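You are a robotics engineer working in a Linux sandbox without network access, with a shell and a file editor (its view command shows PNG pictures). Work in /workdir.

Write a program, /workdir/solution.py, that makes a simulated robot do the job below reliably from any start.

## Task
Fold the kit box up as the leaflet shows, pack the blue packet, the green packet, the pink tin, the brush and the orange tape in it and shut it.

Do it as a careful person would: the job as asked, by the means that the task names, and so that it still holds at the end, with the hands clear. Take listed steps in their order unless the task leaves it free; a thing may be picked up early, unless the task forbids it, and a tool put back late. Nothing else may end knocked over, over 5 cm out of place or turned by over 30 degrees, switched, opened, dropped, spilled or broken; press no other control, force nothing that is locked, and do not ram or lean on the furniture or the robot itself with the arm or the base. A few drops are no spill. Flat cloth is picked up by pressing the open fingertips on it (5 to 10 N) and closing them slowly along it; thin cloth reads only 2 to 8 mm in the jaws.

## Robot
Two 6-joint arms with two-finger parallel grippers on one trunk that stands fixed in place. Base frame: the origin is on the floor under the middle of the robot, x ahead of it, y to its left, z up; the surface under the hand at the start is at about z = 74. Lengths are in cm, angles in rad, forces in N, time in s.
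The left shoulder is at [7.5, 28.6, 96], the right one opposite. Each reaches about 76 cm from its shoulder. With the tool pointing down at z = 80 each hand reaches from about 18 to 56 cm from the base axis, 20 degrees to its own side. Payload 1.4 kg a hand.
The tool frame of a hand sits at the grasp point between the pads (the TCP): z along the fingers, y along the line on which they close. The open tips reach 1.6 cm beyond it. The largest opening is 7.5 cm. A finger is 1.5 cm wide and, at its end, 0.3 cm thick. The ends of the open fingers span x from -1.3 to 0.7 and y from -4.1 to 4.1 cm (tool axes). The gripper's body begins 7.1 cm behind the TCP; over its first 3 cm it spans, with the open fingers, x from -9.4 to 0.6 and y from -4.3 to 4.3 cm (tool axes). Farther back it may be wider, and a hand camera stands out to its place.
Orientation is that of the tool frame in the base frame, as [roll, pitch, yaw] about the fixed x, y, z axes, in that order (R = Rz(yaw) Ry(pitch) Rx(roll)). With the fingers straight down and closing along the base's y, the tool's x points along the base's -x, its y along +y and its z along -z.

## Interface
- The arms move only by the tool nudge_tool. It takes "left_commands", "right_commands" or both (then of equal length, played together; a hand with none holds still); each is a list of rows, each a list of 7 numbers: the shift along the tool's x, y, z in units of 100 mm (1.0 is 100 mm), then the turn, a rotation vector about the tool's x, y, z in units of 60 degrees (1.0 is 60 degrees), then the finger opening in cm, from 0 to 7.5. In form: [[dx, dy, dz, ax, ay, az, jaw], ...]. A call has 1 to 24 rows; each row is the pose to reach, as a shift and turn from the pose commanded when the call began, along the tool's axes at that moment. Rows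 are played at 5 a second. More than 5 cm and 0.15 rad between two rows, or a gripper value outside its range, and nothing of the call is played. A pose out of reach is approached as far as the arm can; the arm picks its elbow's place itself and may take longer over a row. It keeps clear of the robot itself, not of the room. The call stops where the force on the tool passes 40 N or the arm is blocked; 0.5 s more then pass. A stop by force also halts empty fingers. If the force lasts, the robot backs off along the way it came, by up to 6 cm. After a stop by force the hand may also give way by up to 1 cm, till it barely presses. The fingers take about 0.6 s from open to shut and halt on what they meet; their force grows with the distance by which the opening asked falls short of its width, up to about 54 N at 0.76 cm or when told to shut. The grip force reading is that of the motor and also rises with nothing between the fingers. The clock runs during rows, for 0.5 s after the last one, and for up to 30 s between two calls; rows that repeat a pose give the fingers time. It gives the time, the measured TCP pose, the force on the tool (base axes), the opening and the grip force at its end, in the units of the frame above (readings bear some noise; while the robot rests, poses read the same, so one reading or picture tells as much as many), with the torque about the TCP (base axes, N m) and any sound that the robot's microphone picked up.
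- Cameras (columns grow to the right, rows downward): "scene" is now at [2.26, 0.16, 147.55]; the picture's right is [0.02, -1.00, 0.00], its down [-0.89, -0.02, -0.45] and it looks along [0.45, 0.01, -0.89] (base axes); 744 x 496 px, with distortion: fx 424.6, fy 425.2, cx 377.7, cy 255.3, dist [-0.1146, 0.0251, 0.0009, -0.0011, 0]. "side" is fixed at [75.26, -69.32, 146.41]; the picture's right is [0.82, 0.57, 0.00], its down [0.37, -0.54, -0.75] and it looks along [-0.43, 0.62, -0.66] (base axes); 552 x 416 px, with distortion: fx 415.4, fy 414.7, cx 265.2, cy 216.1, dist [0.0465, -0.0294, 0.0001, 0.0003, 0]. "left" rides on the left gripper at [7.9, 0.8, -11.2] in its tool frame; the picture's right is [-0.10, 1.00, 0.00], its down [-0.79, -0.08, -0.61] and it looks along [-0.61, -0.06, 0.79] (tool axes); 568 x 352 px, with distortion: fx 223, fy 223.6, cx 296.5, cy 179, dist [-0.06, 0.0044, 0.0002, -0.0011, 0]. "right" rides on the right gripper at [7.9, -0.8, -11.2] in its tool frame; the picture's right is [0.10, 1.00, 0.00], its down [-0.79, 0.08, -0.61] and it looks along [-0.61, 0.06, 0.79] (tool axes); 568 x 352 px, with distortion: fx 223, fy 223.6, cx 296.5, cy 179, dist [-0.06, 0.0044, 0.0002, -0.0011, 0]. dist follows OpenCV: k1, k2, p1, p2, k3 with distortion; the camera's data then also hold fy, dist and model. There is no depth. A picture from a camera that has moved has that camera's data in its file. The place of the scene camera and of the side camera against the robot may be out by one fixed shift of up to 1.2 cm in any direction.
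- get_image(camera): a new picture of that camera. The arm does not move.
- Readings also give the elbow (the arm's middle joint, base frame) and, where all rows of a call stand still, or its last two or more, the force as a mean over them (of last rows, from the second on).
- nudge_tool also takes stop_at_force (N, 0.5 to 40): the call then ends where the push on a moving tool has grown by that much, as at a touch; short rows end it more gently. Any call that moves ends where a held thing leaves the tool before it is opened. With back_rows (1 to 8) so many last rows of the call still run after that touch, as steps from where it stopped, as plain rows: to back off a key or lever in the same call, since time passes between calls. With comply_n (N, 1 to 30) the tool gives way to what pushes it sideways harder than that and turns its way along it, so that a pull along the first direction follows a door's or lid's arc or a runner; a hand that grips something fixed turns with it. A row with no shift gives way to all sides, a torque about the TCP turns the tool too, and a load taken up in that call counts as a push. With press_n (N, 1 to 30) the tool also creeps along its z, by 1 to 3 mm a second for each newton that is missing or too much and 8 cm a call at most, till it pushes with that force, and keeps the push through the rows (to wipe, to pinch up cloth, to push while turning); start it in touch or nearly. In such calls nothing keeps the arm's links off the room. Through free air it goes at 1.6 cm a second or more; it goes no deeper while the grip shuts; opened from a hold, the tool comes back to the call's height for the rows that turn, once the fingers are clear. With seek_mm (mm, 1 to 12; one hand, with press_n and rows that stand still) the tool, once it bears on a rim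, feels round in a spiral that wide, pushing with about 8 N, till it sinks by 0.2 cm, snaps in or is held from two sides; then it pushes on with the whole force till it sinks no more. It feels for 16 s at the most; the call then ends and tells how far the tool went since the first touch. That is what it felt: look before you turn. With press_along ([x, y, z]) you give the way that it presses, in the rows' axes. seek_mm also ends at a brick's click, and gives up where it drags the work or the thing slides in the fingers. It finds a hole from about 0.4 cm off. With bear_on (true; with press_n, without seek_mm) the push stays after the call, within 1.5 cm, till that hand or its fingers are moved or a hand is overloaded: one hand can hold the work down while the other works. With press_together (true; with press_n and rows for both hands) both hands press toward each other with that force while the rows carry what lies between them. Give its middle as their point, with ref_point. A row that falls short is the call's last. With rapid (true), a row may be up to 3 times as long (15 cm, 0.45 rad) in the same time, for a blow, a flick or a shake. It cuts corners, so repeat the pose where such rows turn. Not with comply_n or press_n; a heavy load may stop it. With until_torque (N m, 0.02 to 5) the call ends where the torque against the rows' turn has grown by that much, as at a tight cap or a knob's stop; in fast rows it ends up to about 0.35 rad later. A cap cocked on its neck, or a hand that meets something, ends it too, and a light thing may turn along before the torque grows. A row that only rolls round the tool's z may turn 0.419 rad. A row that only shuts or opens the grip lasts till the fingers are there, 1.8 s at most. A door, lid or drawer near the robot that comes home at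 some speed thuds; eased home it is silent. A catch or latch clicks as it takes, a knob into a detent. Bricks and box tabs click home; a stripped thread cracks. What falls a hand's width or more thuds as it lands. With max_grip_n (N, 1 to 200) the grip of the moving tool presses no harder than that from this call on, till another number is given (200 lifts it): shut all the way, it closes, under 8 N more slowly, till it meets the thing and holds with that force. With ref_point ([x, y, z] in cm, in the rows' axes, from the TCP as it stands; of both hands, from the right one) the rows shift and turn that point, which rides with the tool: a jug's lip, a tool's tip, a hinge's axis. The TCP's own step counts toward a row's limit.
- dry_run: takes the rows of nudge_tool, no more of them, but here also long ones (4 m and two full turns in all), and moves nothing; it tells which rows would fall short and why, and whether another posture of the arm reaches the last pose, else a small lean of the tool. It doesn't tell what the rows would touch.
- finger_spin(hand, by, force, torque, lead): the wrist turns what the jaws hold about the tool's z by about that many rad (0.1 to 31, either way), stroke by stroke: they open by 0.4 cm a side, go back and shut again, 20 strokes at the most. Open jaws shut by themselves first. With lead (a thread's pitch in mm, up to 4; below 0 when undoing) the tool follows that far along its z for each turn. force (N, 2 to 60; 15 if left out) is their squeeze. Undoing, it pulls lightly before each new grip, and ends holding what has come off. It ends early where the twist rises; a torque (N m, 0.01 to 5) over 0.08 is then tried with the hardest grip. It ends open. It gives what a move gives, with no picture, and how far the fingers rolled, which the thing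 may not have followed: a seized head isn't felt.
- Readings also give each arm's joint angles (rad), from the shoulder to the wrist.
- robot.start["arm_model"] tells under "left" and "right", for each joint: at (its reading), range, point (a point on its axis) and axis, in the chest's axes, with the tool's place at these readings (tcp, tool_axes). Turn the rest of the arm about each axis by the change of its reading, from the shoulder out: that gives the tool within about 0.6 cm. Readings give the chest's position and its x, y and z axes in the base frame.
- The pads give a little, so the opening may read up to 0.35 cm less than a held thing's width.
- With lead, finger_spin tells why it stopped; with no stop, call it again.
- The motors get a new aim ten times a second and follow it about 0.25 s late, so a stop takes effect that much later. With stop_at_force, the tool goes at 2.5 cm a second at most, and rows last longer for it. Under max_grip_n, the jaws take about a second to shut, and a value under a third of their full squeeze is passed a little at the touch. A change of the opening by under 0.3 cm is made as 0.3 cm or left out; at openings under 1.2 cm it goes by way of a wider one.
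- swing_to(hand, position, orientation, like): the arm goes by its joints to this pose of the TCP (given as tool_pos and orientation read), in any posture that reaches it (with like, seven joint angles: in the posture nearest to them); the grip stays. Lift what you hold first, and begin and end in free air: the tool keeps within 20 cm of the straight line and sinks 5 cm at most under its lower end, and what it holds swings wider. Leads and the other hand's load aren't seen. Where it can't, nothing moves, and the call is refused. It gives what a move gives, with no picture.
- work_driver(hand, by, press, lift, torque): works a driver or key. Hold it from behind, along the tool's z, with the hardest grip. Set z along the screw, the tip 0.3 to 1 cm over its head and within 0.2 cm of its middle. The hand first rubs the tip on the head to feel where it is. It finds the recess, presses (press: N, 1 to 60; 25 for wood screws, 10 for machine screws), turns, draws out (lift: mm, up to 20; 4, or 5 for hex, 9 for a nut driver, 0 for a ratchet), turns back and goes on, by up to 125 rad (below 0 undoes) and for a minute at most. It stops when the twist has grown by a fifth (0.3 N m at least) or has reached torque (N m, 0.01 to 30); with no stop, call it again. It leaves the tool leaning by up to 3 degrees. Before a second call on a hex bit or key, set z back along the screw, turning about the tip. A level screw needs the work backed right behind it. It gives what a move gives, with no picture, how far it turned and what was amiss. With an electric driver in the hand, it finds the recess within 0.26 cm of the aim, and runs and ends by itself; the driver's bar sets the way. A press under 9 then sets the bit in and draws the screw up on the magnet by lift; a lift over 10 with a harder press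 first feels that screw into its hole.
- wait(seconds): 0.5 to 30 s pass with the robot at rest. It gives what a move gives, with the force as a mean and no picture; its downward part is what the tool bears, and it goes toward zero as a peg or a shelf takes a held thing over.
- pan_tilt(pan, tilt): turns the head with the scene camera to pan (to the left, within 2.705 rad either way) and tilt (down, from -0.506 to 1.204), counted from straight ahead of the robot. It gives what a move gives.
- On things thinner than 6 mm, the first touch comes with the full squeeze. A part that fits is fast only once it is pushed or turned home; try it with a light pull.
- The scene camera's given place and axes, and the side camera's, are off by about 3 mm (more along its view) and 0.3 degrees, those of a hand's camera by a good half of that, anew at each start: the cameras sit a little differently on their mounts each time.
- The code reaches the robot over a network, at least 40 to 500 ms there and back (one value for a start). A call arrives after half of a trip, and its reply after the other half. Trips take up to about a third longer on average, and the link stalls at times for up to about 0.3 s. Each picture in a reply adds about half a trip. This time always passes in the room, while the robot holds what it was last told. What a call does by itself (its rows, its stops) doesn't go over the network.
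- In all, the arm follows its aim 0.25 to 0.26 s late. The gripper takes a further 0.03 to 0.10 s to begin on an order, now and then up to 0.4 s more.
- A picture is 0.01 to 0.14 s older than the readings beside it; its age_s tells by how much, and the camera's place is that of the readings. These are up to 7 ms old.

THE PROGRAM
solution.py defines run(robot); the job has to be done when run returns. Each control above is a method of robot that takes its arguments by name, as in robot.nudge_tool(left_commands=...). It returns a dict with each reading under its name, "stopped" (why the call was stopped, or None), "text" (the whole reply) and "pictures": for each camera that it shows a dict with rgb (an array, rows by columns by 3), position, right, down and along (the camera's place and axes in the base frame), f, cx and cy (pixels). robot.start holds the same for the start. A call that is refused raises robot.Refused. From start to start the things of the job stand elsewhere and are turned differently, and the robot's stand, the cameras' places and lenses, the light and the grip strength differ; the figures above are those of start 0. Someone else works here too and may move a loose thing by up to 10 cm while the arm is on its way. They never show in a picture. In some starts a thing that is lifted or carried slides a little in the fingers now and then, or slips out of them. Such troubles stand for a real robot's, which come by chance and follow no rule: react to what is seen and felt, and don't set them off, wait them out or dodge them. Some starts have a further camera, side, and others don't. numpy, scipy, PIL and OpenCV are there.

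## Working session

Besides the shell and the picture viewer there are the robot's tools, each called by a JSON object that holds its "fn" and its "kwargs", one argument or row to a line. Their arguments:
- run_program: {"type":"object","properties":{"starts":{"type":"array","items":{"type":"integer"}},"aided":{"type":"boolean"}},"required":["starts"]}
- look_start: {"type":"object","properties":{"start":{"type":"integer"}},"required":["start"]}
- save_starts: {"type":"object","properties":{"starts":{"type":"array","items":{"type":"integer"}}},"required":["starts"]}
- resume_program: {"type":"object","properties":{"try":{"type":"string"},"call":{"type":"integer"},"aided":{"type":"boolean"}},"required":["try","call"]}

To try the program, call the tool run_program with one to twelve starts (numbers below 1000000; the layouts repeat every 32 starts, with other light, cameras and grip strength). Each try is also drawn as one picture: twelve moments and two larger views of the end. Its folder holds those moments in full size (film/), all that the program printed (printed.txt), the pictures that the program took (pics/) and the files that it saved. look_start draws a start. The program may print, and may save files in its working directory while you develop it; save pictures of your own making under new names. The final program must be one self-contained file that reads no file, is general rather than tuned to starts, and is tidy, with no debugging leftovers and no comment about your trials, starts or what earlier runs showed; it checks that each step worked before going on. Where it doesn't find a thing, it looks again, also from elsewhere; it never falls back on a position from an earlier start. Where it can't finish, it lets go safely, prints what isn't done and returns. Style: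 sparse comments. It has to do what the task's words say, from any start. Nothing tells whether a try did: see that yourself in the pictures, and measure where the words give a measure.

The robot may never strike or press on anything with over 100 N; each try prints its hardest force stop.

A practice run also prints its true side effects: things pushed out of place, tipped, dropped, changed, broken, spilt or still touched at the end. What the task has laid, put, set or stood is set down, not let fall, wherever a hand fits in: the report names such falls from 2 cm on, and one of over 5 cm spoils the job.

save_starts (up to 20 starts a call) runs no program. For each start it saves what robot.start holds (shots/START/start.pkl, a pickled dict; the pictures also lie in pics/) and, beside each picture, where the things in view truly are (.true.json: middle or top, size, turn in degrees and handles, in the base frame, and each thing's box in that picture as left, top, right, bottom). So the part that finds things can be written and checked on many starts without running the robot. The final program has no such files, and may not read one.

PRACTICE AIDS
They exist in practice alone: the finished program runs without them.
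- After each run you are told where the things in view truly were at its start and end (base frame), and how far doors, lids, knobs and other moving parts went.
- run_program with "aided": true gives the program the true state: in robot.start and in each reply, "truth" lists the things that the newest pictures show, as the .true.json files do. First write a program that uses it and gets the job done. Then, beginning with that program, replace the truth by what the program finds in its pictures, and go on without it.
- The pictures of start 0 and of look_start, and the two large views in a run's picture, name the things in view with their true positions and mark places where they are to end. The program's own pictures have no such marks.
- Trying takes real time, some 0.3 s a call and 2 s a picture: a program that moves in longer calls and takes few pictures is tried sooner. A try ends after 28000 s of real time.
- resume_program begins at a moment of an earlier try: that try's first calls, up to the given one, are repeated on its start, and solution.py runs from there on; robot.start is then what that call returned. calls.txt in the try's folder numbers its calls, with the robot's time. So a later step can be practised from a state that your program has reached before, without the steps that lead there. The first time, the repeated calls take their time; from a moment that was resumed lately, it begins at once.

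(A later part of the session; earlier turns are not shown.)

```bash
cd /workdir; wc -l src/*.py solution.py; cat runs/146_start188/printed.txt; echo ------; cat runs/146_start189/printed.txt
```

```text
    91 src/a_base.py
   134 src/b_reach.py
   129 src/c_arm.py
    93 src/d_box.py
   189 src/d_room.py
   175 src/d_view.py
   239 src/e_rig.py
   226 src/f_eyes.py
   349 src/g_strokes.py
   404 src/h_fold.py
   194 src/i_pack.py
   149 src/j_shut.py
   121 src/x_aid.py
    39 src/x_eyes.py
    19 src/x_main.py
    17 src/z_run.py
  2367 solution.py
  4935 total
folding the side-: the right arm stopped in row 1 (right hand): the force on the tool passed its limit at 40 N (the readings are from after the stop); the commanded pose is now the measured one
folding the side+: the panel is not between the fingers
folding the side+: no posture for the stroke
folding the side+: no posture for the stroke
folding the side+: no posture for the stroke
folding the side+: no posture for the stroke
folding the side+: no posture for the stroke
folding the side+: no posture for the stroke
folding the side+: no posture for the stroke
folding the side+: no posture for the stroke
folding the side+: no posture for the stroke
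folding the side+: no posture for the stroke
folding the side+: no posture for the stroke
folding the side+: no posture for the stroke
folding the side+: no posture for the stroke
folding the side+: no posture for the stroke
folding the side+: no posture for the stroke
Stopped: folding the side+ is not done. Not done: standing the sides up; turning the ears in; rolling the front wall over; folding the lid's wings and flap; packing; shutting the lid.
------
folding the back ear-: no postures for both hands
folding the flap: the left arm fell short
packing the blue packet: missed the blue packet
packing the blue packet: the right arm stopped in row 8 (right hand): the force on the tool passed its limit at 40 N (the readings are from after the stop); the commanded pose is now the measured one
packing the blue packet: the blue packet is not under the hand
packing the blue packet: the blue packet is not under the hand
packing the blue packet: the blue packet is not under the hand
packing: packing the blue packet is not done
packing the blue packet: the blue packet is not under the hand
packing the blue packet: the blue packet is not under the hand
packing the blue packet: the blue packet is not under the hand
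packing the blue packet: the blue packet is not under the hand
packing the blue packet: the blue packet is not under the hand
packing: packing the blue packet is not done
packing the brush: the brush is not under the hand
packing the blue packet: the blue packet is not under the hand
packing the blue packet: the blue packet is not under the hand
packing the blue packet: the blue packet is not under the hand
packing the blue packet: the blue packet is not under the hand
packing the blue packet: the blue packet is not under the hand
packing the blue packet: the blue packet is not under the hand
packing: packing the blue packet is not done
shutting the lid: the box is not seen where it should be
shutting the lid: the box is not seen where it should be
shutting the lid: the box is not seen where it should be
shutting the lid: the box is not seen where it should be
The box is folded, packed and shut.
```

```bash
cd /workdir; cat src/h_fold.py
```

```text
# ---------------------------------------------------------------- folding

SIDES, WINGS, EARS = ['side+', 'side-'], ['wing+', 'wing-'], ['back ear+', 'back ear-', 'front ear+', 'front ear-']


class Folder(Eyes):
    """Folds the blank up into an open box."""

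    def plan(self, stroke, skip=(), others=None, hands=HANDS, paired=False):
        return self.choose(stroke.moved(*placement(self.box.pose)), self.obstacles(skip), others, hands, paired and others is not None)

    def approach(self, make, skip=(), plan=None, others=None, hands=HANDS):
        """Go to a stroke's first waypoint and look from there; gives its waypoints as the box then lies."""
        for attempt in range(3):
            plan = plan or self.plan(make(), skip, others, hands)
            if plan.margin < -.6:
                raise Cramped('no posture for the stroke')
            self.begin(plan)
            before = self.box.rims(), self.box.pose.copy()
            self.look(plan.hand)
            if norm(self.box.world(self.box.rims()) - self.box.world(*before)).max() < 1.5:
                return plan, self.again(plan, make())
            plan = None
        raise Trouble('the box keeps moving')

    def again(self, plan, stroke):
        return stroke.moved(*placement(self.box.pose)).keys(plan.index)

    def ease(self, strokes, poses):
        """For each pose of the box: the margin that the best alternative of the hardest stroke has."""
        R, t = spin(EZ, poses[:, 2])[:, None, None], np.c_[poses[:, :2], np.full(len(poses), TABLE)][:, None, None]
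        worst = np.full(len(poses), 9.)
        for s in strokes:
            tip, tool, force, best = turned(R, s.tip) + t, R @ s.R, turned(R, s.force), np.full(len(poses), -9.)
            jaw = np.broadcast_to(s.jaw, tip.shape[:-1])
            for side in {1, -1} - {-np.sign(s.end[0] * np.cos(self.box.pose[2]))}:
                q, spare, forearm = posture(side, tip, tool)
                *aim, twist = strained(tip, tool, force)
                margin = np.minimum.reduce([spare - 1, posture(side, *aim)[1] - 1, (.24 - twist) * 40]).min(2)
                margin = np.minimum(margin, np.minimum(2 * floor_gap(tip, tool, jaw).min(2) + 1, (1.3 - abs(np.diff(q, axis=2)).max((2, 3))) * 6))
                margin = np.minimum(margin, self.room.footing(tip, tool, jaw, force))
                k = margin > -3
                balls = covering(tip[k], tool[k], jaw[k], forearm[k])
                margin[k] = np.minimum(margin[k], np.minimum(2 * plate_gap(balls) - .8, self.room.gap(balls)).min(1, initial=9))
                best = np.maximum(best, margin.max(1))
            worst = np.minimum(worst, best)
        return worst

    def contents(self):
        return [name for name, pose in self.room.items.items() if (abs(self.box.local(pose * vec(1, 1, 0))[:2]) < (10, 9)).all()]

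    def precarious(self):
        """Whether the box is about to go over the table's edge, or to push an item over it."""
        room, box, contents = self.room, self.box, self.contents()
        return min(room.poise(box.world(box.rims()), box.pose, contents), room.berth(box, box.pose, contents + room.inland(6))) < -1.5

    def handles(self):
        return [n for n in ('side+', 'side-', 'front') if self.box.angle[n] > 55 and (n != 'front' or self.clicked)]

    def places(self):
        """Where the box may be slid to, how far that is and what it costs. At need it may nudge items that lie well inside the table."""
        room, box, contents = self.room, self.box, self.contents()
        steps = np.array(grid(np.arange(-12, 13, 2), np.arange(-9, 10, 3), np.arange(-32, 33, 8) * DEG if self.handles() else [0])).T
        poses, rims, way = box.pose + steps, box.rims(), norm(steps * vec(1, 1, 20))
        poise, spare = np.array([(room.poise(points, pose, contents), room.fit(points)) for pose in poses for points in [box.world(rims, pose)]]).T
        path = np.array([poses - back * steps for back in (0, .33, .67)])
        strict, loose = room.berth(box, path, contents + room.inland(10)), room.berth(box, path, contents)
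        spare, passing, here = np.minimum(spare, strict[0]), strict.min(0), way.argmin()
        nudge = np.maximum(min(0., loose[0, here]) - np.minimum(loose[0], loose.min(0) + .5), 0)
        allowed = (poise >= 0) & (spare >= min(0., spare[here])) & (passing >= min(0., passing[here]) - .5) & (nudge < 7.5) | (way == 0)
        astray = np.hypot(poses[:, 1] + 2 * np.cos(poses[:, 2]), 20 * wrap(poses[:, 2], np.pi))
        cost = way / 16 + astray / 20 + .5 * np.exp(-np.minimum.reduce([spare, poise + 1, loose[0].clip(-1)])) + (nudge > 0) * (3 + nudge / 2)
        keep = np.argsort(way + 8 * (nudge > 0) + 1e3 * ~allowed)[:min(360, allowed.sum())]
        return poses[keep], way[keep], cost[keep]

    def suit(self, *strokes):
        """Slide the box to where the strokes can be played, unless they can where it is."""
        for attempt in range(3):
            cramped, self.cramped = self.cramped, False
            here = -9. if cramped else self.ease(strokes, self.box.pose[None])[0]
            if here > .6 - .3 * attempt:
                return
            poses, way, cost = self.places()
            ease = self.ease(strokes, poses)
            cost = (cost + np.exp(1.5 - ease)) * np.where(way < 3, 1 + 99 * cramped, 1 + cramped * self.random.random(len(way)))
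            if ease[cost.argmin()] < here + .3:
                return
            self.release()
            self.slide([poses[i] for i in np.argsort(cost)[:30] if ease[i] >= here + .3])

    def sliding(self, goal):
        """The stroke that takes the box to a pose: by a wall if one stands, else by pressing on its floor."""
        (R0, t0), (R1, t1) = placement(self.box.pose), placement(goal)
        if self.handles():
            tip, R, rock = (np.concatenate(a) for a in zip(*[handle_keys(self.box, n) for n in self.handles()]))
            jaw, shut, cost, press, drag = 4., 0., abs(rock) / 30, 0 * EZ, 0 * EZ
        else:
            tools = leanings(20, 20, 8)
            u, v, j = grid((-4, 0, 4), (2, 7), range(len(tools)))
            tip, R = np.c_[u, v, 0 * u + CARD], tools[j.astype(int)]
            jaw = shut = 6.
            cost, press = 30 * abs(R[:, 2, 1]) + abs(u) / 4 + abs(v - 7) / 5, -6 * EZ
            drag = 3.3 * R0.T @ unit(t1 - t0 + 1e-6)
        end, Q = (tip @ R1.T + t1 - t0) @ R0, R0.T @ R1 @ R
        return Stroke([key(tip + 6 * EZ, R, jaw), key(tip, R, jaw), key(tip, R, shut, press + drag), key(end, Q, shut, press + drag),
                       key(end, Q, shut, press), key(end, Q, jaw), key(end + 6 * EZ, Q, jaw)], cost)

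    def slide(self, goals):
        """Slide the box to the first of these poses that a hand can take it to."""
        skip = SIDES + EARS[2:] + family('front') if self.handles() else NAMES
        for goal in goals:
            plan = self.plan(self.sliding(goal), skip)
            if plan.margin >= -.6:
                break
        plan, keys = self.approach(lambda: self.sliding(goal), skip, plan)
        self.move(plan.arm, keys[:2])
        if self.handles() and self.grip(plan.arm, 0, 14, hold=4) < .08:
            raise Trouble('missed the wall')
        self.move(plan.arm, keys[2:3], step=1.5)
        bias = self.settle(plan.arm, keys[3], np.zeros(3), vec(3, 3, 0))
        self.move(plan.arm, [key(keys[4][0] + bias / 3, *keys[4][1:])] + keys[5:], step=1.5)
        old, riding = Box(self.box.pose), {name: self.room.items.pop(name) for name in self.contents()}
        self.box.pose = np.array(goal)
        self.look(plan.hand, 4)
        for name, pose in riding.items():
            self.room.items.setdefault(name, vec(*self.box.world(old.local(pose * vec(1, 1, 0)))[:2], pose[2] + self.box.pose[2] - old.pose[2]))
        self.log('slide', plan, old.pose, goal)

    def pinch(self, name):
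        self.release()
        plan, keys = self.approach(lambda: pinch_stroke(self.box, name), family(name))
        arm, out, before = plan.arm, placement(self.box.pose)[0] @ PANELS[name].out, free_edge(self.box, name)[1]
        self.move(arm, keys[:2])
        self.move(arm, keys[2:6], step=1., max_grip_n=21)
        self.grip(arm, keys[6][2], 21, hold=3)
        self.move(arm, keys[6:], step=.4)
        (tip, R), jaw = arm.planned(), min(7.5, arm.width + 2.2)
        self.grip(arm, min(7.5, arm.width + .8), hold=1)
        self.move(arm, [key(tip + .3 * out, R, arm.jaw, -3 * EZ), key(tip + .9 * out + .5 * EZ, R, jaw)])
        self.move(arm, [key(tip + 2.5 * EZ + out, R, 7.5), key(keys[0][0] + EZ, keys[0][1], 7.5)])
        bent = 'top' if name == 'inner' else name
        self.expect(name, self.box.angle[name] + 1, 4)
        self.expect(bent, self.box.angle[bent] + 11, 9)
        self.look(plan.hand)
        self.log('pinch', plan, name, plan.stroke.top)
        if free_edge(self.box, name)[1] < before + 4:
            self.failures.append(plan)

    def capture(self, arm, keys):
        self.move(arm, keys[:2], step=1.5)
        rise = self.touch(arm, *keys[2][:3]) if keys[2][3].any() else 0.
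        self.move(arm, [key(tip + rise * EZ, *rest) for tip, *rest in keys[3:5]], step=.5)
        self.log('rise', None, rise, arm.pose()[0] - arm.planned()[0], arm.felt())
        self.grip(arm, 0)
        self.move(arm, keys[5:6], step=1.)
        if arm.width < .08:
            raise Trouble('the panel is not between the fingers')

    def roll(self, name, plan):
        plan, keys = self.approach(lambda: roll_stroke(self.box, name), family(name), plan)
        self.capture(plan.arm, keys)
        self.move(plan.arm, keys[6:9], step=1.5)
        self.move(plan.arm, keys[9:])
        self.expect(name, max(self.box.angle[name], sprung(plan.stroke.top[0])))
        self.look(plan.hand)
        self.log('roll', plan, name, plan.stroke.top)

    def flatten(self, name, deep, lead):
        self.suit(flatten_stroke(self.box, name, True))
        plan, keys = self.held(lambda: flatten_stroke(self.box, name, False, deep, lead), family(name), 16, PANELS[name].crease * EY)
        before = self.box.angle[name]
        self.move(plan.arm, keys[:2])
        self.move(plan.arm, keys[2:10], step=1.)
        self.move(plan.arm, keys[10:])
        for each in family(name):
            self.expect(each, *((89, 5) if each == name else (-20, 20)))
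        self.look(plan.hand)
        if self.box.angle[name] < min(before + 3, 82):
            self.failures.append(plan)
            self.release()
        self.log('flatten', plan, name)

    def recover(self):
        for attempt in range(3):
            for arm in sorted(self.arms.values(), key=lambda arm: arm.jaw + arm.width, reverse=True):
                self.withdraw(arm)
            try:
                return self.review()
            except self.troubles as trouble:
                print(f'standing back: {trouble}')

    def attempt(self, what, step, names=()):
        """Take a step; if it goes wrong, let go and look again. The named creases are then in doubt, a single one till the next stroke."""
        try:
            step()
            self.unsure = set()
        except self.troubles as trouble:
            print(f'{what}: {trouble}')
            self.failures += [self.last] * bool(self.last)
            self.doubt.update(dict.fromkeys(names, WIDE))
            self.unsure = set(names) if len(names) == 1 else set()
            self.recover()
            self.cramped = isinstance(trouble, Cramped)
            self.log('review', None)

    def persist(self, what, done, step, tries, names=()):
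        """Repeat a step until it shows as done."""
        self.failures, patience = [], 3
        for again in range(tries):
            if done():
                break
            if len(self.failures) >= patience:
                self.cramped, patience = True, patience + 3
            self.cramped |= self.precarious()
            self.attempt(what, step, names)
        self.unsure = set()
        if not done():
            raise Trouble(what + ' is not done')

    def fold(self, name, enough=56):
        def step():
            self.suit(*folding_strokes(self.box, name))
            plan = self.plan(roll_stroke(self.box, name), family(name)) if self.box.angle[name] > 6 else None
            if plan and plan.margin > -.3 and (plan.stroke.risk[0] < 3 or self.box.angle[name] > 30):
                self.roll(name, plan)
            else:
                self.pinch(name)
        self.persist('folding the ' + name, lambda: self.box.angle[name] > enough, step, 20, [name])

    def partners(self, make, skip, hold, around=(), paired=False):
        """The plans for a stroke and for holding the box with the other hand meanwhile."""
        pairs = []
        for hand in HANDS:
            work = self.plan(make(), skip, hands=[hand])
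            if work.margin > -.6:
                pairs.append((work, self.plan(hold(), around, work.balls(), [OTHER[hand]], paired)))
                if pairs[-1][1].margin < 1:
                    work = self.plan(make(), skip, pairs[-1][1].balls(), [hand], paired)
                    pairs.append((work, self.plan(hold(), around, work.balls(), [OTHER[hand]], paired)))
        pairs = [p for p in pairs if min(p[0].margin, p[1].margin) > -.6]
        if not pairs:
            raise Cramped('no postures for both hands')
        return min(pairs, key=lambda p: p[0].score + p[1].score)

    def bring(self, plan, make):
        """Like approach, but the other hand stays where it is."""
        if plan.margin < -.6:
            raise Cramped('no posture for the stroke')
        self.last = plan
        self.travel(plan.arm, plan.keys[0])
        self.look(plan.hand)
        return plan, self.again(plan, make())

    def held(self, make, skip, press, near):
        """Press the box down with one hand and bring the other to the start of a stroke."""
        def hold():
            return hold_stroke(self.box, press, near)
        work, holder = self.partners(make, skip, hold)
        if holder.arm.force[2] > 1 - press or arm_gap(work.balls(), holder.arm.balls()).min() < 3:
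            self.release()
            holder, keys = self.approach(hold, (), holder, work.balls(), [holder.hand])
            self.move(holder.arm, keys)
        return self.bring(work, make)

    def release(self):
        for arm in self.arms.values():
            if arm.force[2] < -1 and arm.jaw == 0 and arm.planned()[0][2] < TABLE + 4:
                tip, R = arm.planned()
                if arm.width > .08:
                    self.move(arm, [key(tip, R)])
                    self.grip(arm, 3.)
                self.move(arm, [key(tip, R, arm.jaw), key(vec(*tip[:2], TABLE + 7.5), R, arm.jaw)])

    def fold_ear(self, name, enough=79, tries=6):
        def step():
            if self.cramped or self.ease([ear_stroke(self.box, name, True)], self.box.pose[None])[0] < 0:
                self.suit(ear_stroke(self.box, name, True))
            plan, keys = self.held(lambda: ear_stroke(self.box, name), family(PANELS[name].parent), 9, -1.2 * PANELS[name].crease[1] * EY)
            self.move(plan.arm, keys[:2])
            if self.grip(plan.arm, 0) < .08:
                raise Trouble('missed the ear')
            self.move(plan.arm, keys[2:7])
            self.move(plan.arm, keys[7:])
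            self.expect(name, max(self.box.angle[name], sprung(plan.stroke.top[0])))
            self.look(plan.hand)
            self.log('ear', plan, name, plan.stroke.top)
        self.persist('folding the ' + name, lambda: self.box.angle[name] > enough, step, tries, [name])

    def raise_front(self):
        plan, keys = self.held(lambda: raise_stroke(self.box), family('front'), 18, 8 * EY)
        self.capture(plan.arm, keys)
        self.move(plan.arm, keys[6:11], step=1., hold=15)
        self.move(plan.arm, keys[11:14], step=1.5)
        self.move(plan.arm, keys[14:])
        for name, angle, doubt in (('front', 46, 5), ('top', 43, 4), ('inner', 13, 5)):
            self.expect(name, angle, doubt)
        self.look(plan.hand)
        self.log('raise', plan)

    def tuck(self):
        plan, keys = self.held(lambda: tuck_stroke(self.box), family('front') + EARS[2:], 16, 8 * EY)
        arm = plan.arm
        self.move(arm, keys[:2])
        self.move(arm, keys[2:8], step=1.5, hold=2, may_slip=3)
        self.move(arm, keys[8:13], step=1., hold=6, may_slip=3, max_grip_n=200)
        self.log('tuck', plan, self.box.local(arm.pose()[0]), arm.width)
        self.seat(arm, keys[12][1], *keys[13][:2])
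        self.move(arm, [key(*arm.pose(), arm.jaw)], may_slip=4)
        self.grip(arm, 2.7 if self.clicked else 7.5, may_slip=4)
        self.move(arm, [key(keys[14][0] + (0 if self.clicked else 2) * EZ, keys[14][1], arm.jaw)])
        for name, latched, loose in (('front', 90, 50), ('top', 88, 42), ('inner', 92, 55)):
            self.expect(name, *((latched, 3) if self.clicked else (loose, 15)))
        self.look(plan.hand)
        self.log('tucked', plan, self.clicked)

    def seat(self, arm, upright, foot, heeled):
        """Rock the squeezed wall till its tabs slide over the floor; then bear on it with the gripper's body and work the jaws."""
        u, heel, tip = placement(self.box.pose)[0][:, 0], heeled @ vec(-8.5, 0, -8), arm.pose()[0]
        for rocking in range(7):
            if 1 < arm.width < 4 and not self.clicked:
                self.move(arm, [key(tip, upright, 0, up * EZ, moment * u) for moment, up in ((110, 3), (-90, -5), (0, 0))], step=.5, may_slip=4)
                self.log('rock', None, arm.width)
        if self.clicked or not .5 < arm.width < 1.3:
            return
        self.grip(arm, 1.4, may_slip=4)
        tip = vec(*arm.pose()[0][:2], foot[2] + 1)
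        self.move(arm, [key(tip, upright, 1.4), key(tip, heeled, 1.4)], step=1., may_slip=4)
        for force, jaw in [(3, 1.4), (4, 0), (24, 0)] + [(27, 1.3), (24, .5)] * 3 + [(27, 1.5), (8, 0), (25, 0), (28, 1.2)] * 2:
            clicked, tip = self.clicked, vec(*arm.pose()[0][:2], foot[2])
            self.move(arm, [key(tip, heeled, jaw, -force * EZ, .8 * force * cross(EZ, heel))], step=1., hold=4, may_slip=4)
            self.log('stroke', None, force, jaw, arm.width, self.box.local(arm.pose()[0]), np.arcsin(arm.pose()[1][2, 0]) / DEG, self.robot.reply[arm.name + '_contact_force'][2])
            if self.clicked and (clicked or jaw > 1):
                return

    def press_home(self):
        """The tabs hold by friction, and each grip on the wall eases them out a little."""
        self.release()
        plan, keys = self.approach(home_stroke, NAMES)
        self.settle(plan.arm, keys[1], np.zeros(3), vec(.8, .8, .5))
        for again in range(3):
            self.move(plan.arm, keys[2:4], step=1., hold=4)
        self.move(plan.arm, keys[4:])
        self.log('stroke', None, 'home', plan.margin)

    def fold_front(self):
        def step():
            self.suit(tuck_stroke(self.box), *[raise_stroke(self.box, True)] * int(self.box.angle['front'] < 30))
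            if self.box.angle['front'] > 30:
                return self.tuck()
            if free_edge(self.box, 'inner')[1] < 10:
                return self.pinch('inner')
            self.raise_front()
        self.persist('rolling the front wall over', lambda: self.clicked, step, 14, family('front'))
        for name in family('front') + SIDES + EARS[2:]:
            self.expect(name, 90., FIXED)
        self.attempt('pressing the tabs home', self.press_home)

    def crease(self, name):
        """Stand a panel up and press its crease, so that it stays upright."""
        ways = [(1.15, .1), (1.3, .3), (1.3, .9), (1.7, 0), (1.15, .5), (1.5, 1.3), (2., .3), (1.15, 0), (1.7, .9), (2.2, 0)]

        def step():
            self.fold(name)
            self.flatten(name, *ways.pop(0))
            self.pressed.add(name)
        self.persist('creasing the ' + name, lambda: name in self.pressed and self.box.angle[name] > 82, step, len(ways), family(name))

    def easiest(self, names):
        return sorted(names, key=lambda name: -self.ease(folding_strokes(self.box, name), self.box.pose[None])[0])

    def fold_sides(self):
        for name in self.easiest(SIDES):
            self.fold(name)
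        for name in SIDES:
            self.crease(name)

    def fold_ears(self):
        """The inner wall's edge is lifted first, while the ears are not yet in the hand's way."""
        def step():
            self.suit(pinch_stroke(self.box, 'inner', True))
            self.pinch('inner')
        self.persist('lifting the inner wall', lambda: free_edge(self.box, 'inner')[1] > 12, step, 9)
        self.attempt('making room for the ears', lambda: self.suit(*[ear_stroke(self.box, name, True) for name in EARS]))
        for name in EARS:
            self.fold_ear(name)
            self.square_up(name, 83)

    def square_up(self, name, enough):
        """A back ear that stands out would keep the back wall from rising."""
        if 'back' in name:
            self.attempt('squaring up an ear', lambda: self.fold_ear(name, enough, 3))

    def fold_lid(self):
        for name in self.easiest(WINGS):
            self.fold(name)
        self.fold('flap', 48)
        for name in WINGS:
            self.crease(name)
            self.expect(name, 91., FIXED)
        for name in EARS[:2]:
            self.square_up(name, 77)
            self.expect(name, 88., FIXED)
        self.attempt('letting go of the box', self.release)
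```

```bash
cd /workdir; cat src/j_shut.py; cat src/z_run.py
```

```text
# ---------------------------------------------------------------- shutting

LID_STATES = [dict(back=50, lid=56, flap=65), dict(back=88, lid=68, flap=50), dict(back=88, lid=93, flap=85)]    # sprung back, ajar, shut


class Job(Packer):
    """Raises the lid and shuts it, its flap tucked in behind the front wall."""

    def slope(self):
        return self.box.angle['back'] + self.box.angle['lid']

    def lift_lid(self, clasp, hand):
        plan = self.plan(lift_stroke(self.box), family('back'), clasp.arm.balls(), [hand])
        plan, keys = self.bring(plan, lambda: lift_stroke(self.box))
        self.move(plan.arm, keys[:2])
        if self.grip(plan.arm, 0, 10, hold=4) < .08:
            raise Trouble('missed the wing')
        self.move(plan.arm, keys[2:8])
        self.move(plan.arm, keys[8:], max_grip_n=200)
        self.expect('back', self.box.angle['back'] + 9, 9)
        self.expect('lid', self.box.angle['lid'] + 4, 6)
        self.look(hand)
        self.log('lifted', plan)

    def raise_lid(self):
        lid, wall, ajar = family('back'), family('front') + EARS[2:], Box(self.box.pose)
        ajar.angle.update(back=max(15., self.box.angle['back']), lid=self.box.angle['lid'])
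        self.suit(lift_stroke(self.box), push_stroke(ajar), clasp_stroke())
        push, clasp = self.partners(lambda: push_stroke(ajar), lid, clasp_stroke, wall, True)
        clasp, holding = self.approach(clasp_stroke, wall, clasp, push.balls()[:1], [clasp.hand])
        self.move(clasp.arm, holding[:2])
        if self.grip(clasp.arm, 0, 14, hold=4) < .08:
            raise Trouble('missed the front wall')
        self.move(clasp.arm, holding[2:4])
        for attempt in range(3):
            if lid_end(self.box)[2] < 3.5:
                self.lift_lid(clasp, push.hand)
        if lid_end(self.box)[2] < 3:
            raise Trouble('the lid lies flat')
        push, keys = self.bring(self.plan(push_stroke(self.box), lid, clasp.balls(), [push.hand], True), lambda: push_stroke(self.box))
        holding = self.again(clasp, clasp_stroke())
        self.rivals = LID_STATES
        self.move(push.arm, keys[:3])
        self.move(push.arm, keys[3:9])
        self.move(clasp.arm, holding[2:3])
        self.move(clasp.arm, [key(holding[2][0] + .6 * placement(self.box.pose)[0][:, 1], holding[2][1], 2.1), holding[8]], step=1.)
        self.move(push.arm, keys[9:10])
        self.move(clasp.arm, holding[10:])
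        self.move(push.arm, keys[10:11])
        self.expect('back', 89, 2)
        self.expect('lid', 57, 6)
        self.take_over(clasp.arm, push.arm, keys[11:])

    def shove_lid(self):
        self.suit(shove_stroke(self.box), stop_stroke())
        shove, stop = self.partners(lambda: shove_stroke(self.box), family('back'), stop_stroke, NAMES)
        stop, stopping = self.approach(stop_stroke, NAMES, stop, shove.balls(), [stop.hand])
        self.move(stop.arm, stopping[:4], step=1.)
        shove = self.plan(shove_stroke(self.box), family('back'), stop.balls(), [shove.hand])
        shove, keys = self.bring(shove, lambda: shove_stroke(self.box))
        self.move(shove.arm, keys[:-1], step=1.)
        self.move(stop.arm, stopping[4:])
        self.expect('back', 82, 5)
        self.expect('lid', 69, 6)
        self.take_over(stop.arm, shove.arm, keys[-1:])

    def take_over(self, arm, other, away):
        self.room.items = {}
        self.look(arm.name)
        self.log('over', None)
        if self.slope() < 130:
            raise Trouble('the lid has fallen back')
        self.cap(arm, other, away)

    def tuck_flap(self, arm, keys):
        """Bend the flap in and press on the lid; gives whether that went down."""
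        bias = np.zeros(3)
        for waypoint in keys[3:8]:
            bias = self.settle(arm, waypoint, bias, vec(3, 3, 1))
            self.log('cap', None, bias, self.box.local(arm.pose()[0])[1:], self.box.local(waypoint[0])[1:])
        self.move(arm, keys[8:11], step=1.)
        self.log('pressed', None, arm.pose()[0][2] - keys[10][0][2])
        return arm.pose()[0][2] < keys[10][0][2] + 1.2

    def cap(self, arm, other, away=()):
        start, flap, v = self.slope() - 88, self.box.angle['flap'], placement(self.box.pose)[0][:, 1]

        def make():
            return cap_stroke(start, flap)

        there = other.balls()
        cap = self.choose(make().moved(*placement(self.box.pose)), None, [there] * 3 + [there + 99] * 9, [arm.name], True)
        self.last = cap
        self.travel(arm, cap.keys[0])
        self.move(arm, cap.keys[1:3], step=1.)
        if away:
            self.move(other, away)
        prop = self.plan(prop_stroke(), NAMES, cap.balls(), [other.name])
        self.travel(other, prop.keys[0])
        self.expect('lid', max(start + 2, 64), 3)
        self.glance(other.name)
        self.log('took', cap)
        propping = self.again(prop, prop_stroke())
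        self.move(other, propping[:4], step=1.)
        self.box.pose[:2] += (self.box.local(other.pose()[0])[1] - 9.7) * v[:2]
        for inward in (0, .7, 1.4, 2.):
            keys = self.again(cap, make().moved(np.eye(3), inward * EY))
            if self.tuck_flap(arm, keys):
                break
        self.move(arm, keys[11:])
        self.move(other, propping[4:])
        self.expect('back', 87, 4)
        self.expect('lid', 92, 15)
        self.expect('flap', 85, 20)
        self.review()
        self.log('shut', None)

    def shut(self, enough=172):
        def step():
            self.release()
            if self.slope() < 130:
                if min(self.box.angle['back'], self.box.angle['lid']) > 40:
                    return self.shove_lid()
                if self.failures:
                    self.press_home()
                return self.raise_lid()
            cap = cap_stroke(self.slope() - 88, self.box.angle['flap'])
            self.suit(cap, prop_stroke())
            plan = self.plan(cap)
            self.park(self.arms[OTHER[plan.hand]], plan.balls())
            self.cap(plan.arm, self.arms[OTHER[plan.hand]])
        self.persist('shutting the lid', lambda: self.slope() > enough, step, 6, ['back', 'lid', 'flap'])

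    def leave(self):
        for again in range(3):
            try:
                for arm in self.arms.values():
                    self.withdraw(arm)
                return self.stand_back()
            except self.troubles as trouble:
                print(f'standing back: {trouble}')

    def finish(self):
        self.shut()
        self.attempt('pressing the tabs home', self.press_home)
        self.doubt.update(back=WIDE, lid=WIDE)
        self.attempt('looking the box over', self.review)
        self.shut(170)


def run(robot):
    job = Job(robot)
    steps = {'finding the blank': job.find_blank, 'checking the hands against the cameras': job.calibrate,
             'standing the sides up': job.fold_sides, 'turning the ears in': job.fold_ears,
             'rolling the front wall over': job.fold_front, "folding the lid's wings and flap": job.fold_lid,
             'packing': job.pack_all, 'shutting the lid': job.finish}
    try:
        for what, step in list(steps.items()):
            step()
            del steps[what]
        print('The box is folded, packed and shut.')
    except Exception as trouble:
        print(f'Stopped: {trouble}. Not done: {"; ".join(steps)}.')
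    finally:
        job.leave()
```

View /workdir/runs/146_start189/film.png

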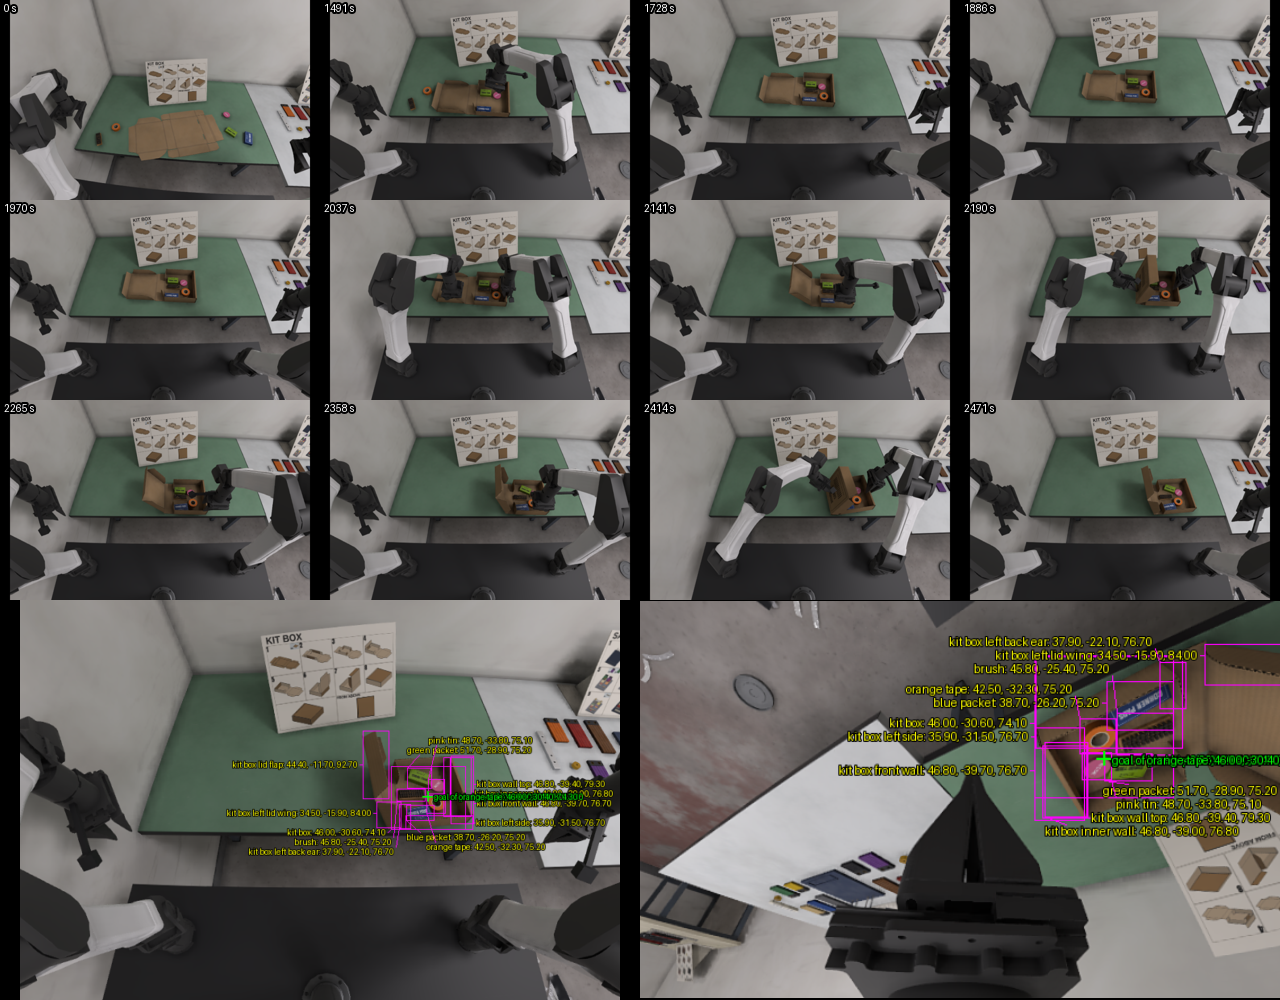

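```bash
cd /workdir; ls runs/146_start189/ runs/146_start189/film; ls runs/146_start189/pics | grep png | tail -90 | tr '\n' ' '; echo; awk '$0 ~ /./' runs/146_start189/calls.txt | tail -330 | cut -c1-110 | grep -v "nudge" | head -120; cat /tmp/mp.py
```

```text
runs/146_start189/:
calls.txt
film
film.png
pics
printed.txt
solution.py

runs/146_start189/film:
00_0s.png
01_1491s.png
02_1728s.png
03_1886s.png
04_1970s.png
05_2037s.png
06_2141s.png
07_2190s.png
08_2265s.png
09_2358s.png
10_2414s.png
11_2471s.png
767_scene.png 768_left.png 771_scene.png 772_left.png 778_scene.png 779_left.png 783_scene.png 784_left.png 789_scene.png 790_right.png 795_scene.png 796_right.png 800_scene.png 801_right.png 803_scene.png 804_right.png 808_scene.png 811_scene.png 812_left.png 818_scene.png 821_scene.png 822_left.png 828_scene.png 831_scene.png 832_left.png 838_scene.png 840_scene.png 841_right.png 846_scene.png 848_scene.png 849_left.png 853_scene.png 856_scene.png 857_right.png 863_scene.png 864_scene.png 866_scene.png 867_right.png 872_scene.png 873_scene.png 875_scene.png 876_right.png 879_scene.png 880_left.png 882_scene.png 883_left.png 886_scene.png 887_right.png 890_scene.png 891_left.png 894_scene.png 895_right.png 898_scene.png 899_left.png 902_scene.png 903_right.png 906_scene.png 907_left.png 910_scene.png 911_right.png 915_scene.png 916_left.png 922_scene.png 924_scene.png 925_right.png 930_scene.png 931_right.png 935_scene.png 936_right.png 939_scene.png 940_left.png 945_scene.png 948_scene.png 949_right.png 955_scene.png 958_scene.png 959_left.png 965_scene.png 968_scene.png 969_left.png 975_scene.png 978_scene.png 979_right.png 984_scene.png 987_scene.png 988_left.png 994_scene.png 995_scene.png 997_scene.png 998_right.png 
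856 1747.8 s get_image
857 1748.0 s get_image
860 1756.7 s get_image
861 1757.0 s get_image
863 1761.8 s get_image
864 1762.1 s get_image
867 1766.8 s get_image
868 1767.1 s get_image
871 1773.3 s get_image
872 1773.5 s get_image
875 1780.7 s get_image
876 1781.0 s get_image
879 1787.5 s get_image
880 1787.8 s get_image
883 1794.0 s get_image
884 1794.3 s get_image
887 1801.9 s get_image
888 1802.2 s get_image
891 1811.3 s get_image
892 1811.6 s get_image
896 1823.6 s get_image
897 1823.9 s get_image
903 1836.6 s get_image
905 1842.1 s get_image
906 1842.3 s get_image
911 1856.9 s get_image
912 1857.2 s get_image
916 1864.4 s get_image
917 1864.7 s get_image
920 1875.7 s get_image
921 1875.9 s get_image
926 1886.4 s get_image
929 1894.7 s get_image
930 1895.0 s get_image
936 1906.9 s get_image
939 1915.1 s get_image
940 1915.4 s get_image
946 1927.3 s get_image
949 1934.8 s get_image
950 1935.0 s get_image
956 1947.4 s get_image
959 1955.5 s get_image
960 1955.8 s get_image
965 1970.2 s get_image
968 1978.1 s get_image
969 1978.4 s get_image
975 1991.2 s get_image
976 1991.8 s get_image
978 1997.1 s get_image
979 1997.4 s get_image
981 2004.3 s get_image
982 2004.6 s get_image
989 2017.6 s get_image
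990 2017.9 s get_image
992 2024.0 s get_image
993 2024.3 s get_image
998 2036.8 s get_image
999 2037.3 s get_image
1004 2050.0 s get_image
1005 2050.3 s get_image
1008 2061.4 s get_image
1009 2061.7 s get_image
1017 2079.7 s get_image
1018 2080.0 s get_image
1027 2102.9 s get_image
1029 2108.1 s get_image
1030 2108.3 s get_image
1039 2140.7 s get_image
1040 2141.0 s get_image
1047 2154.9 s get_image
1048 2155.2 s get_image
1050 2161.4 s get_image
1051 2161.7 s get_image
1056 2173.1 s get_image
1057 2173.5 s get_image
1065 2190.4 s get_image
1066 2190.7 s get_image
1075 2213.2 s get_image
1078 2221.3 s get_image
1079 2221.6 s get_image
1090 2251.8 s get_image
1091 2252.1 s get_image
1097 2265.0 s get_image
1098 2265.3 s get_image
1100 2270.1 s get_image
1101 2270.4 s get_image
1106 2282.1 s get_image
1107 2282.4 s get_image
1115 2298.6 s get_image
1116 2298.9 s get_image
1125 2323.8 s get_image
1128 2332.4 s get_image
1129 2332.7 s get_image
1136 2358.5 s get_image
1137 2358.7 s get_image
1144 2375.6 s get_image
1145 2375.9 s get_image
1147 2382.3 s get_image
1148 2382.7 s get_image
1153 2394.6 s get_image
1154 2394.9 s get_image
1162 2414.4 s get_image
1163 2414.6 s get_image
1173 2441.0 s get_image
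1175 2448.7 s get_image
1176 2449.0 s get_image
1184 2470.7 s get_image
import sys,glob,cv2,numpy as np
run,out=sys.argv[1:3]; ims=[]
for a in sys.argv[3:]:
    f=glob.glob(f'/workdir/runs/{run}/pics/{a}_*.png')[0]
    im=cv2.imread(f)
    if 'scene' in f: im=im[70:330,220:610]
    im=cv2.resize(im,(600,400),interpolation=cv2.INTER_CUBIC); im=np.clip(255*(im/255.)**.7,0,255).astype(np.uint8)
    cv2.putText(im,f.split('/')[-1],(5,15),0,.5,(0,0,255),1); ims.append(im)
while len(ims)%3: ims.append(ims[0]*0)
cv2.imwrite(f'/workdir/v/{out}.png',np.vstack([np.hstack(ims[i:i+3]) for i in range(0,len(ims),3)]))
```

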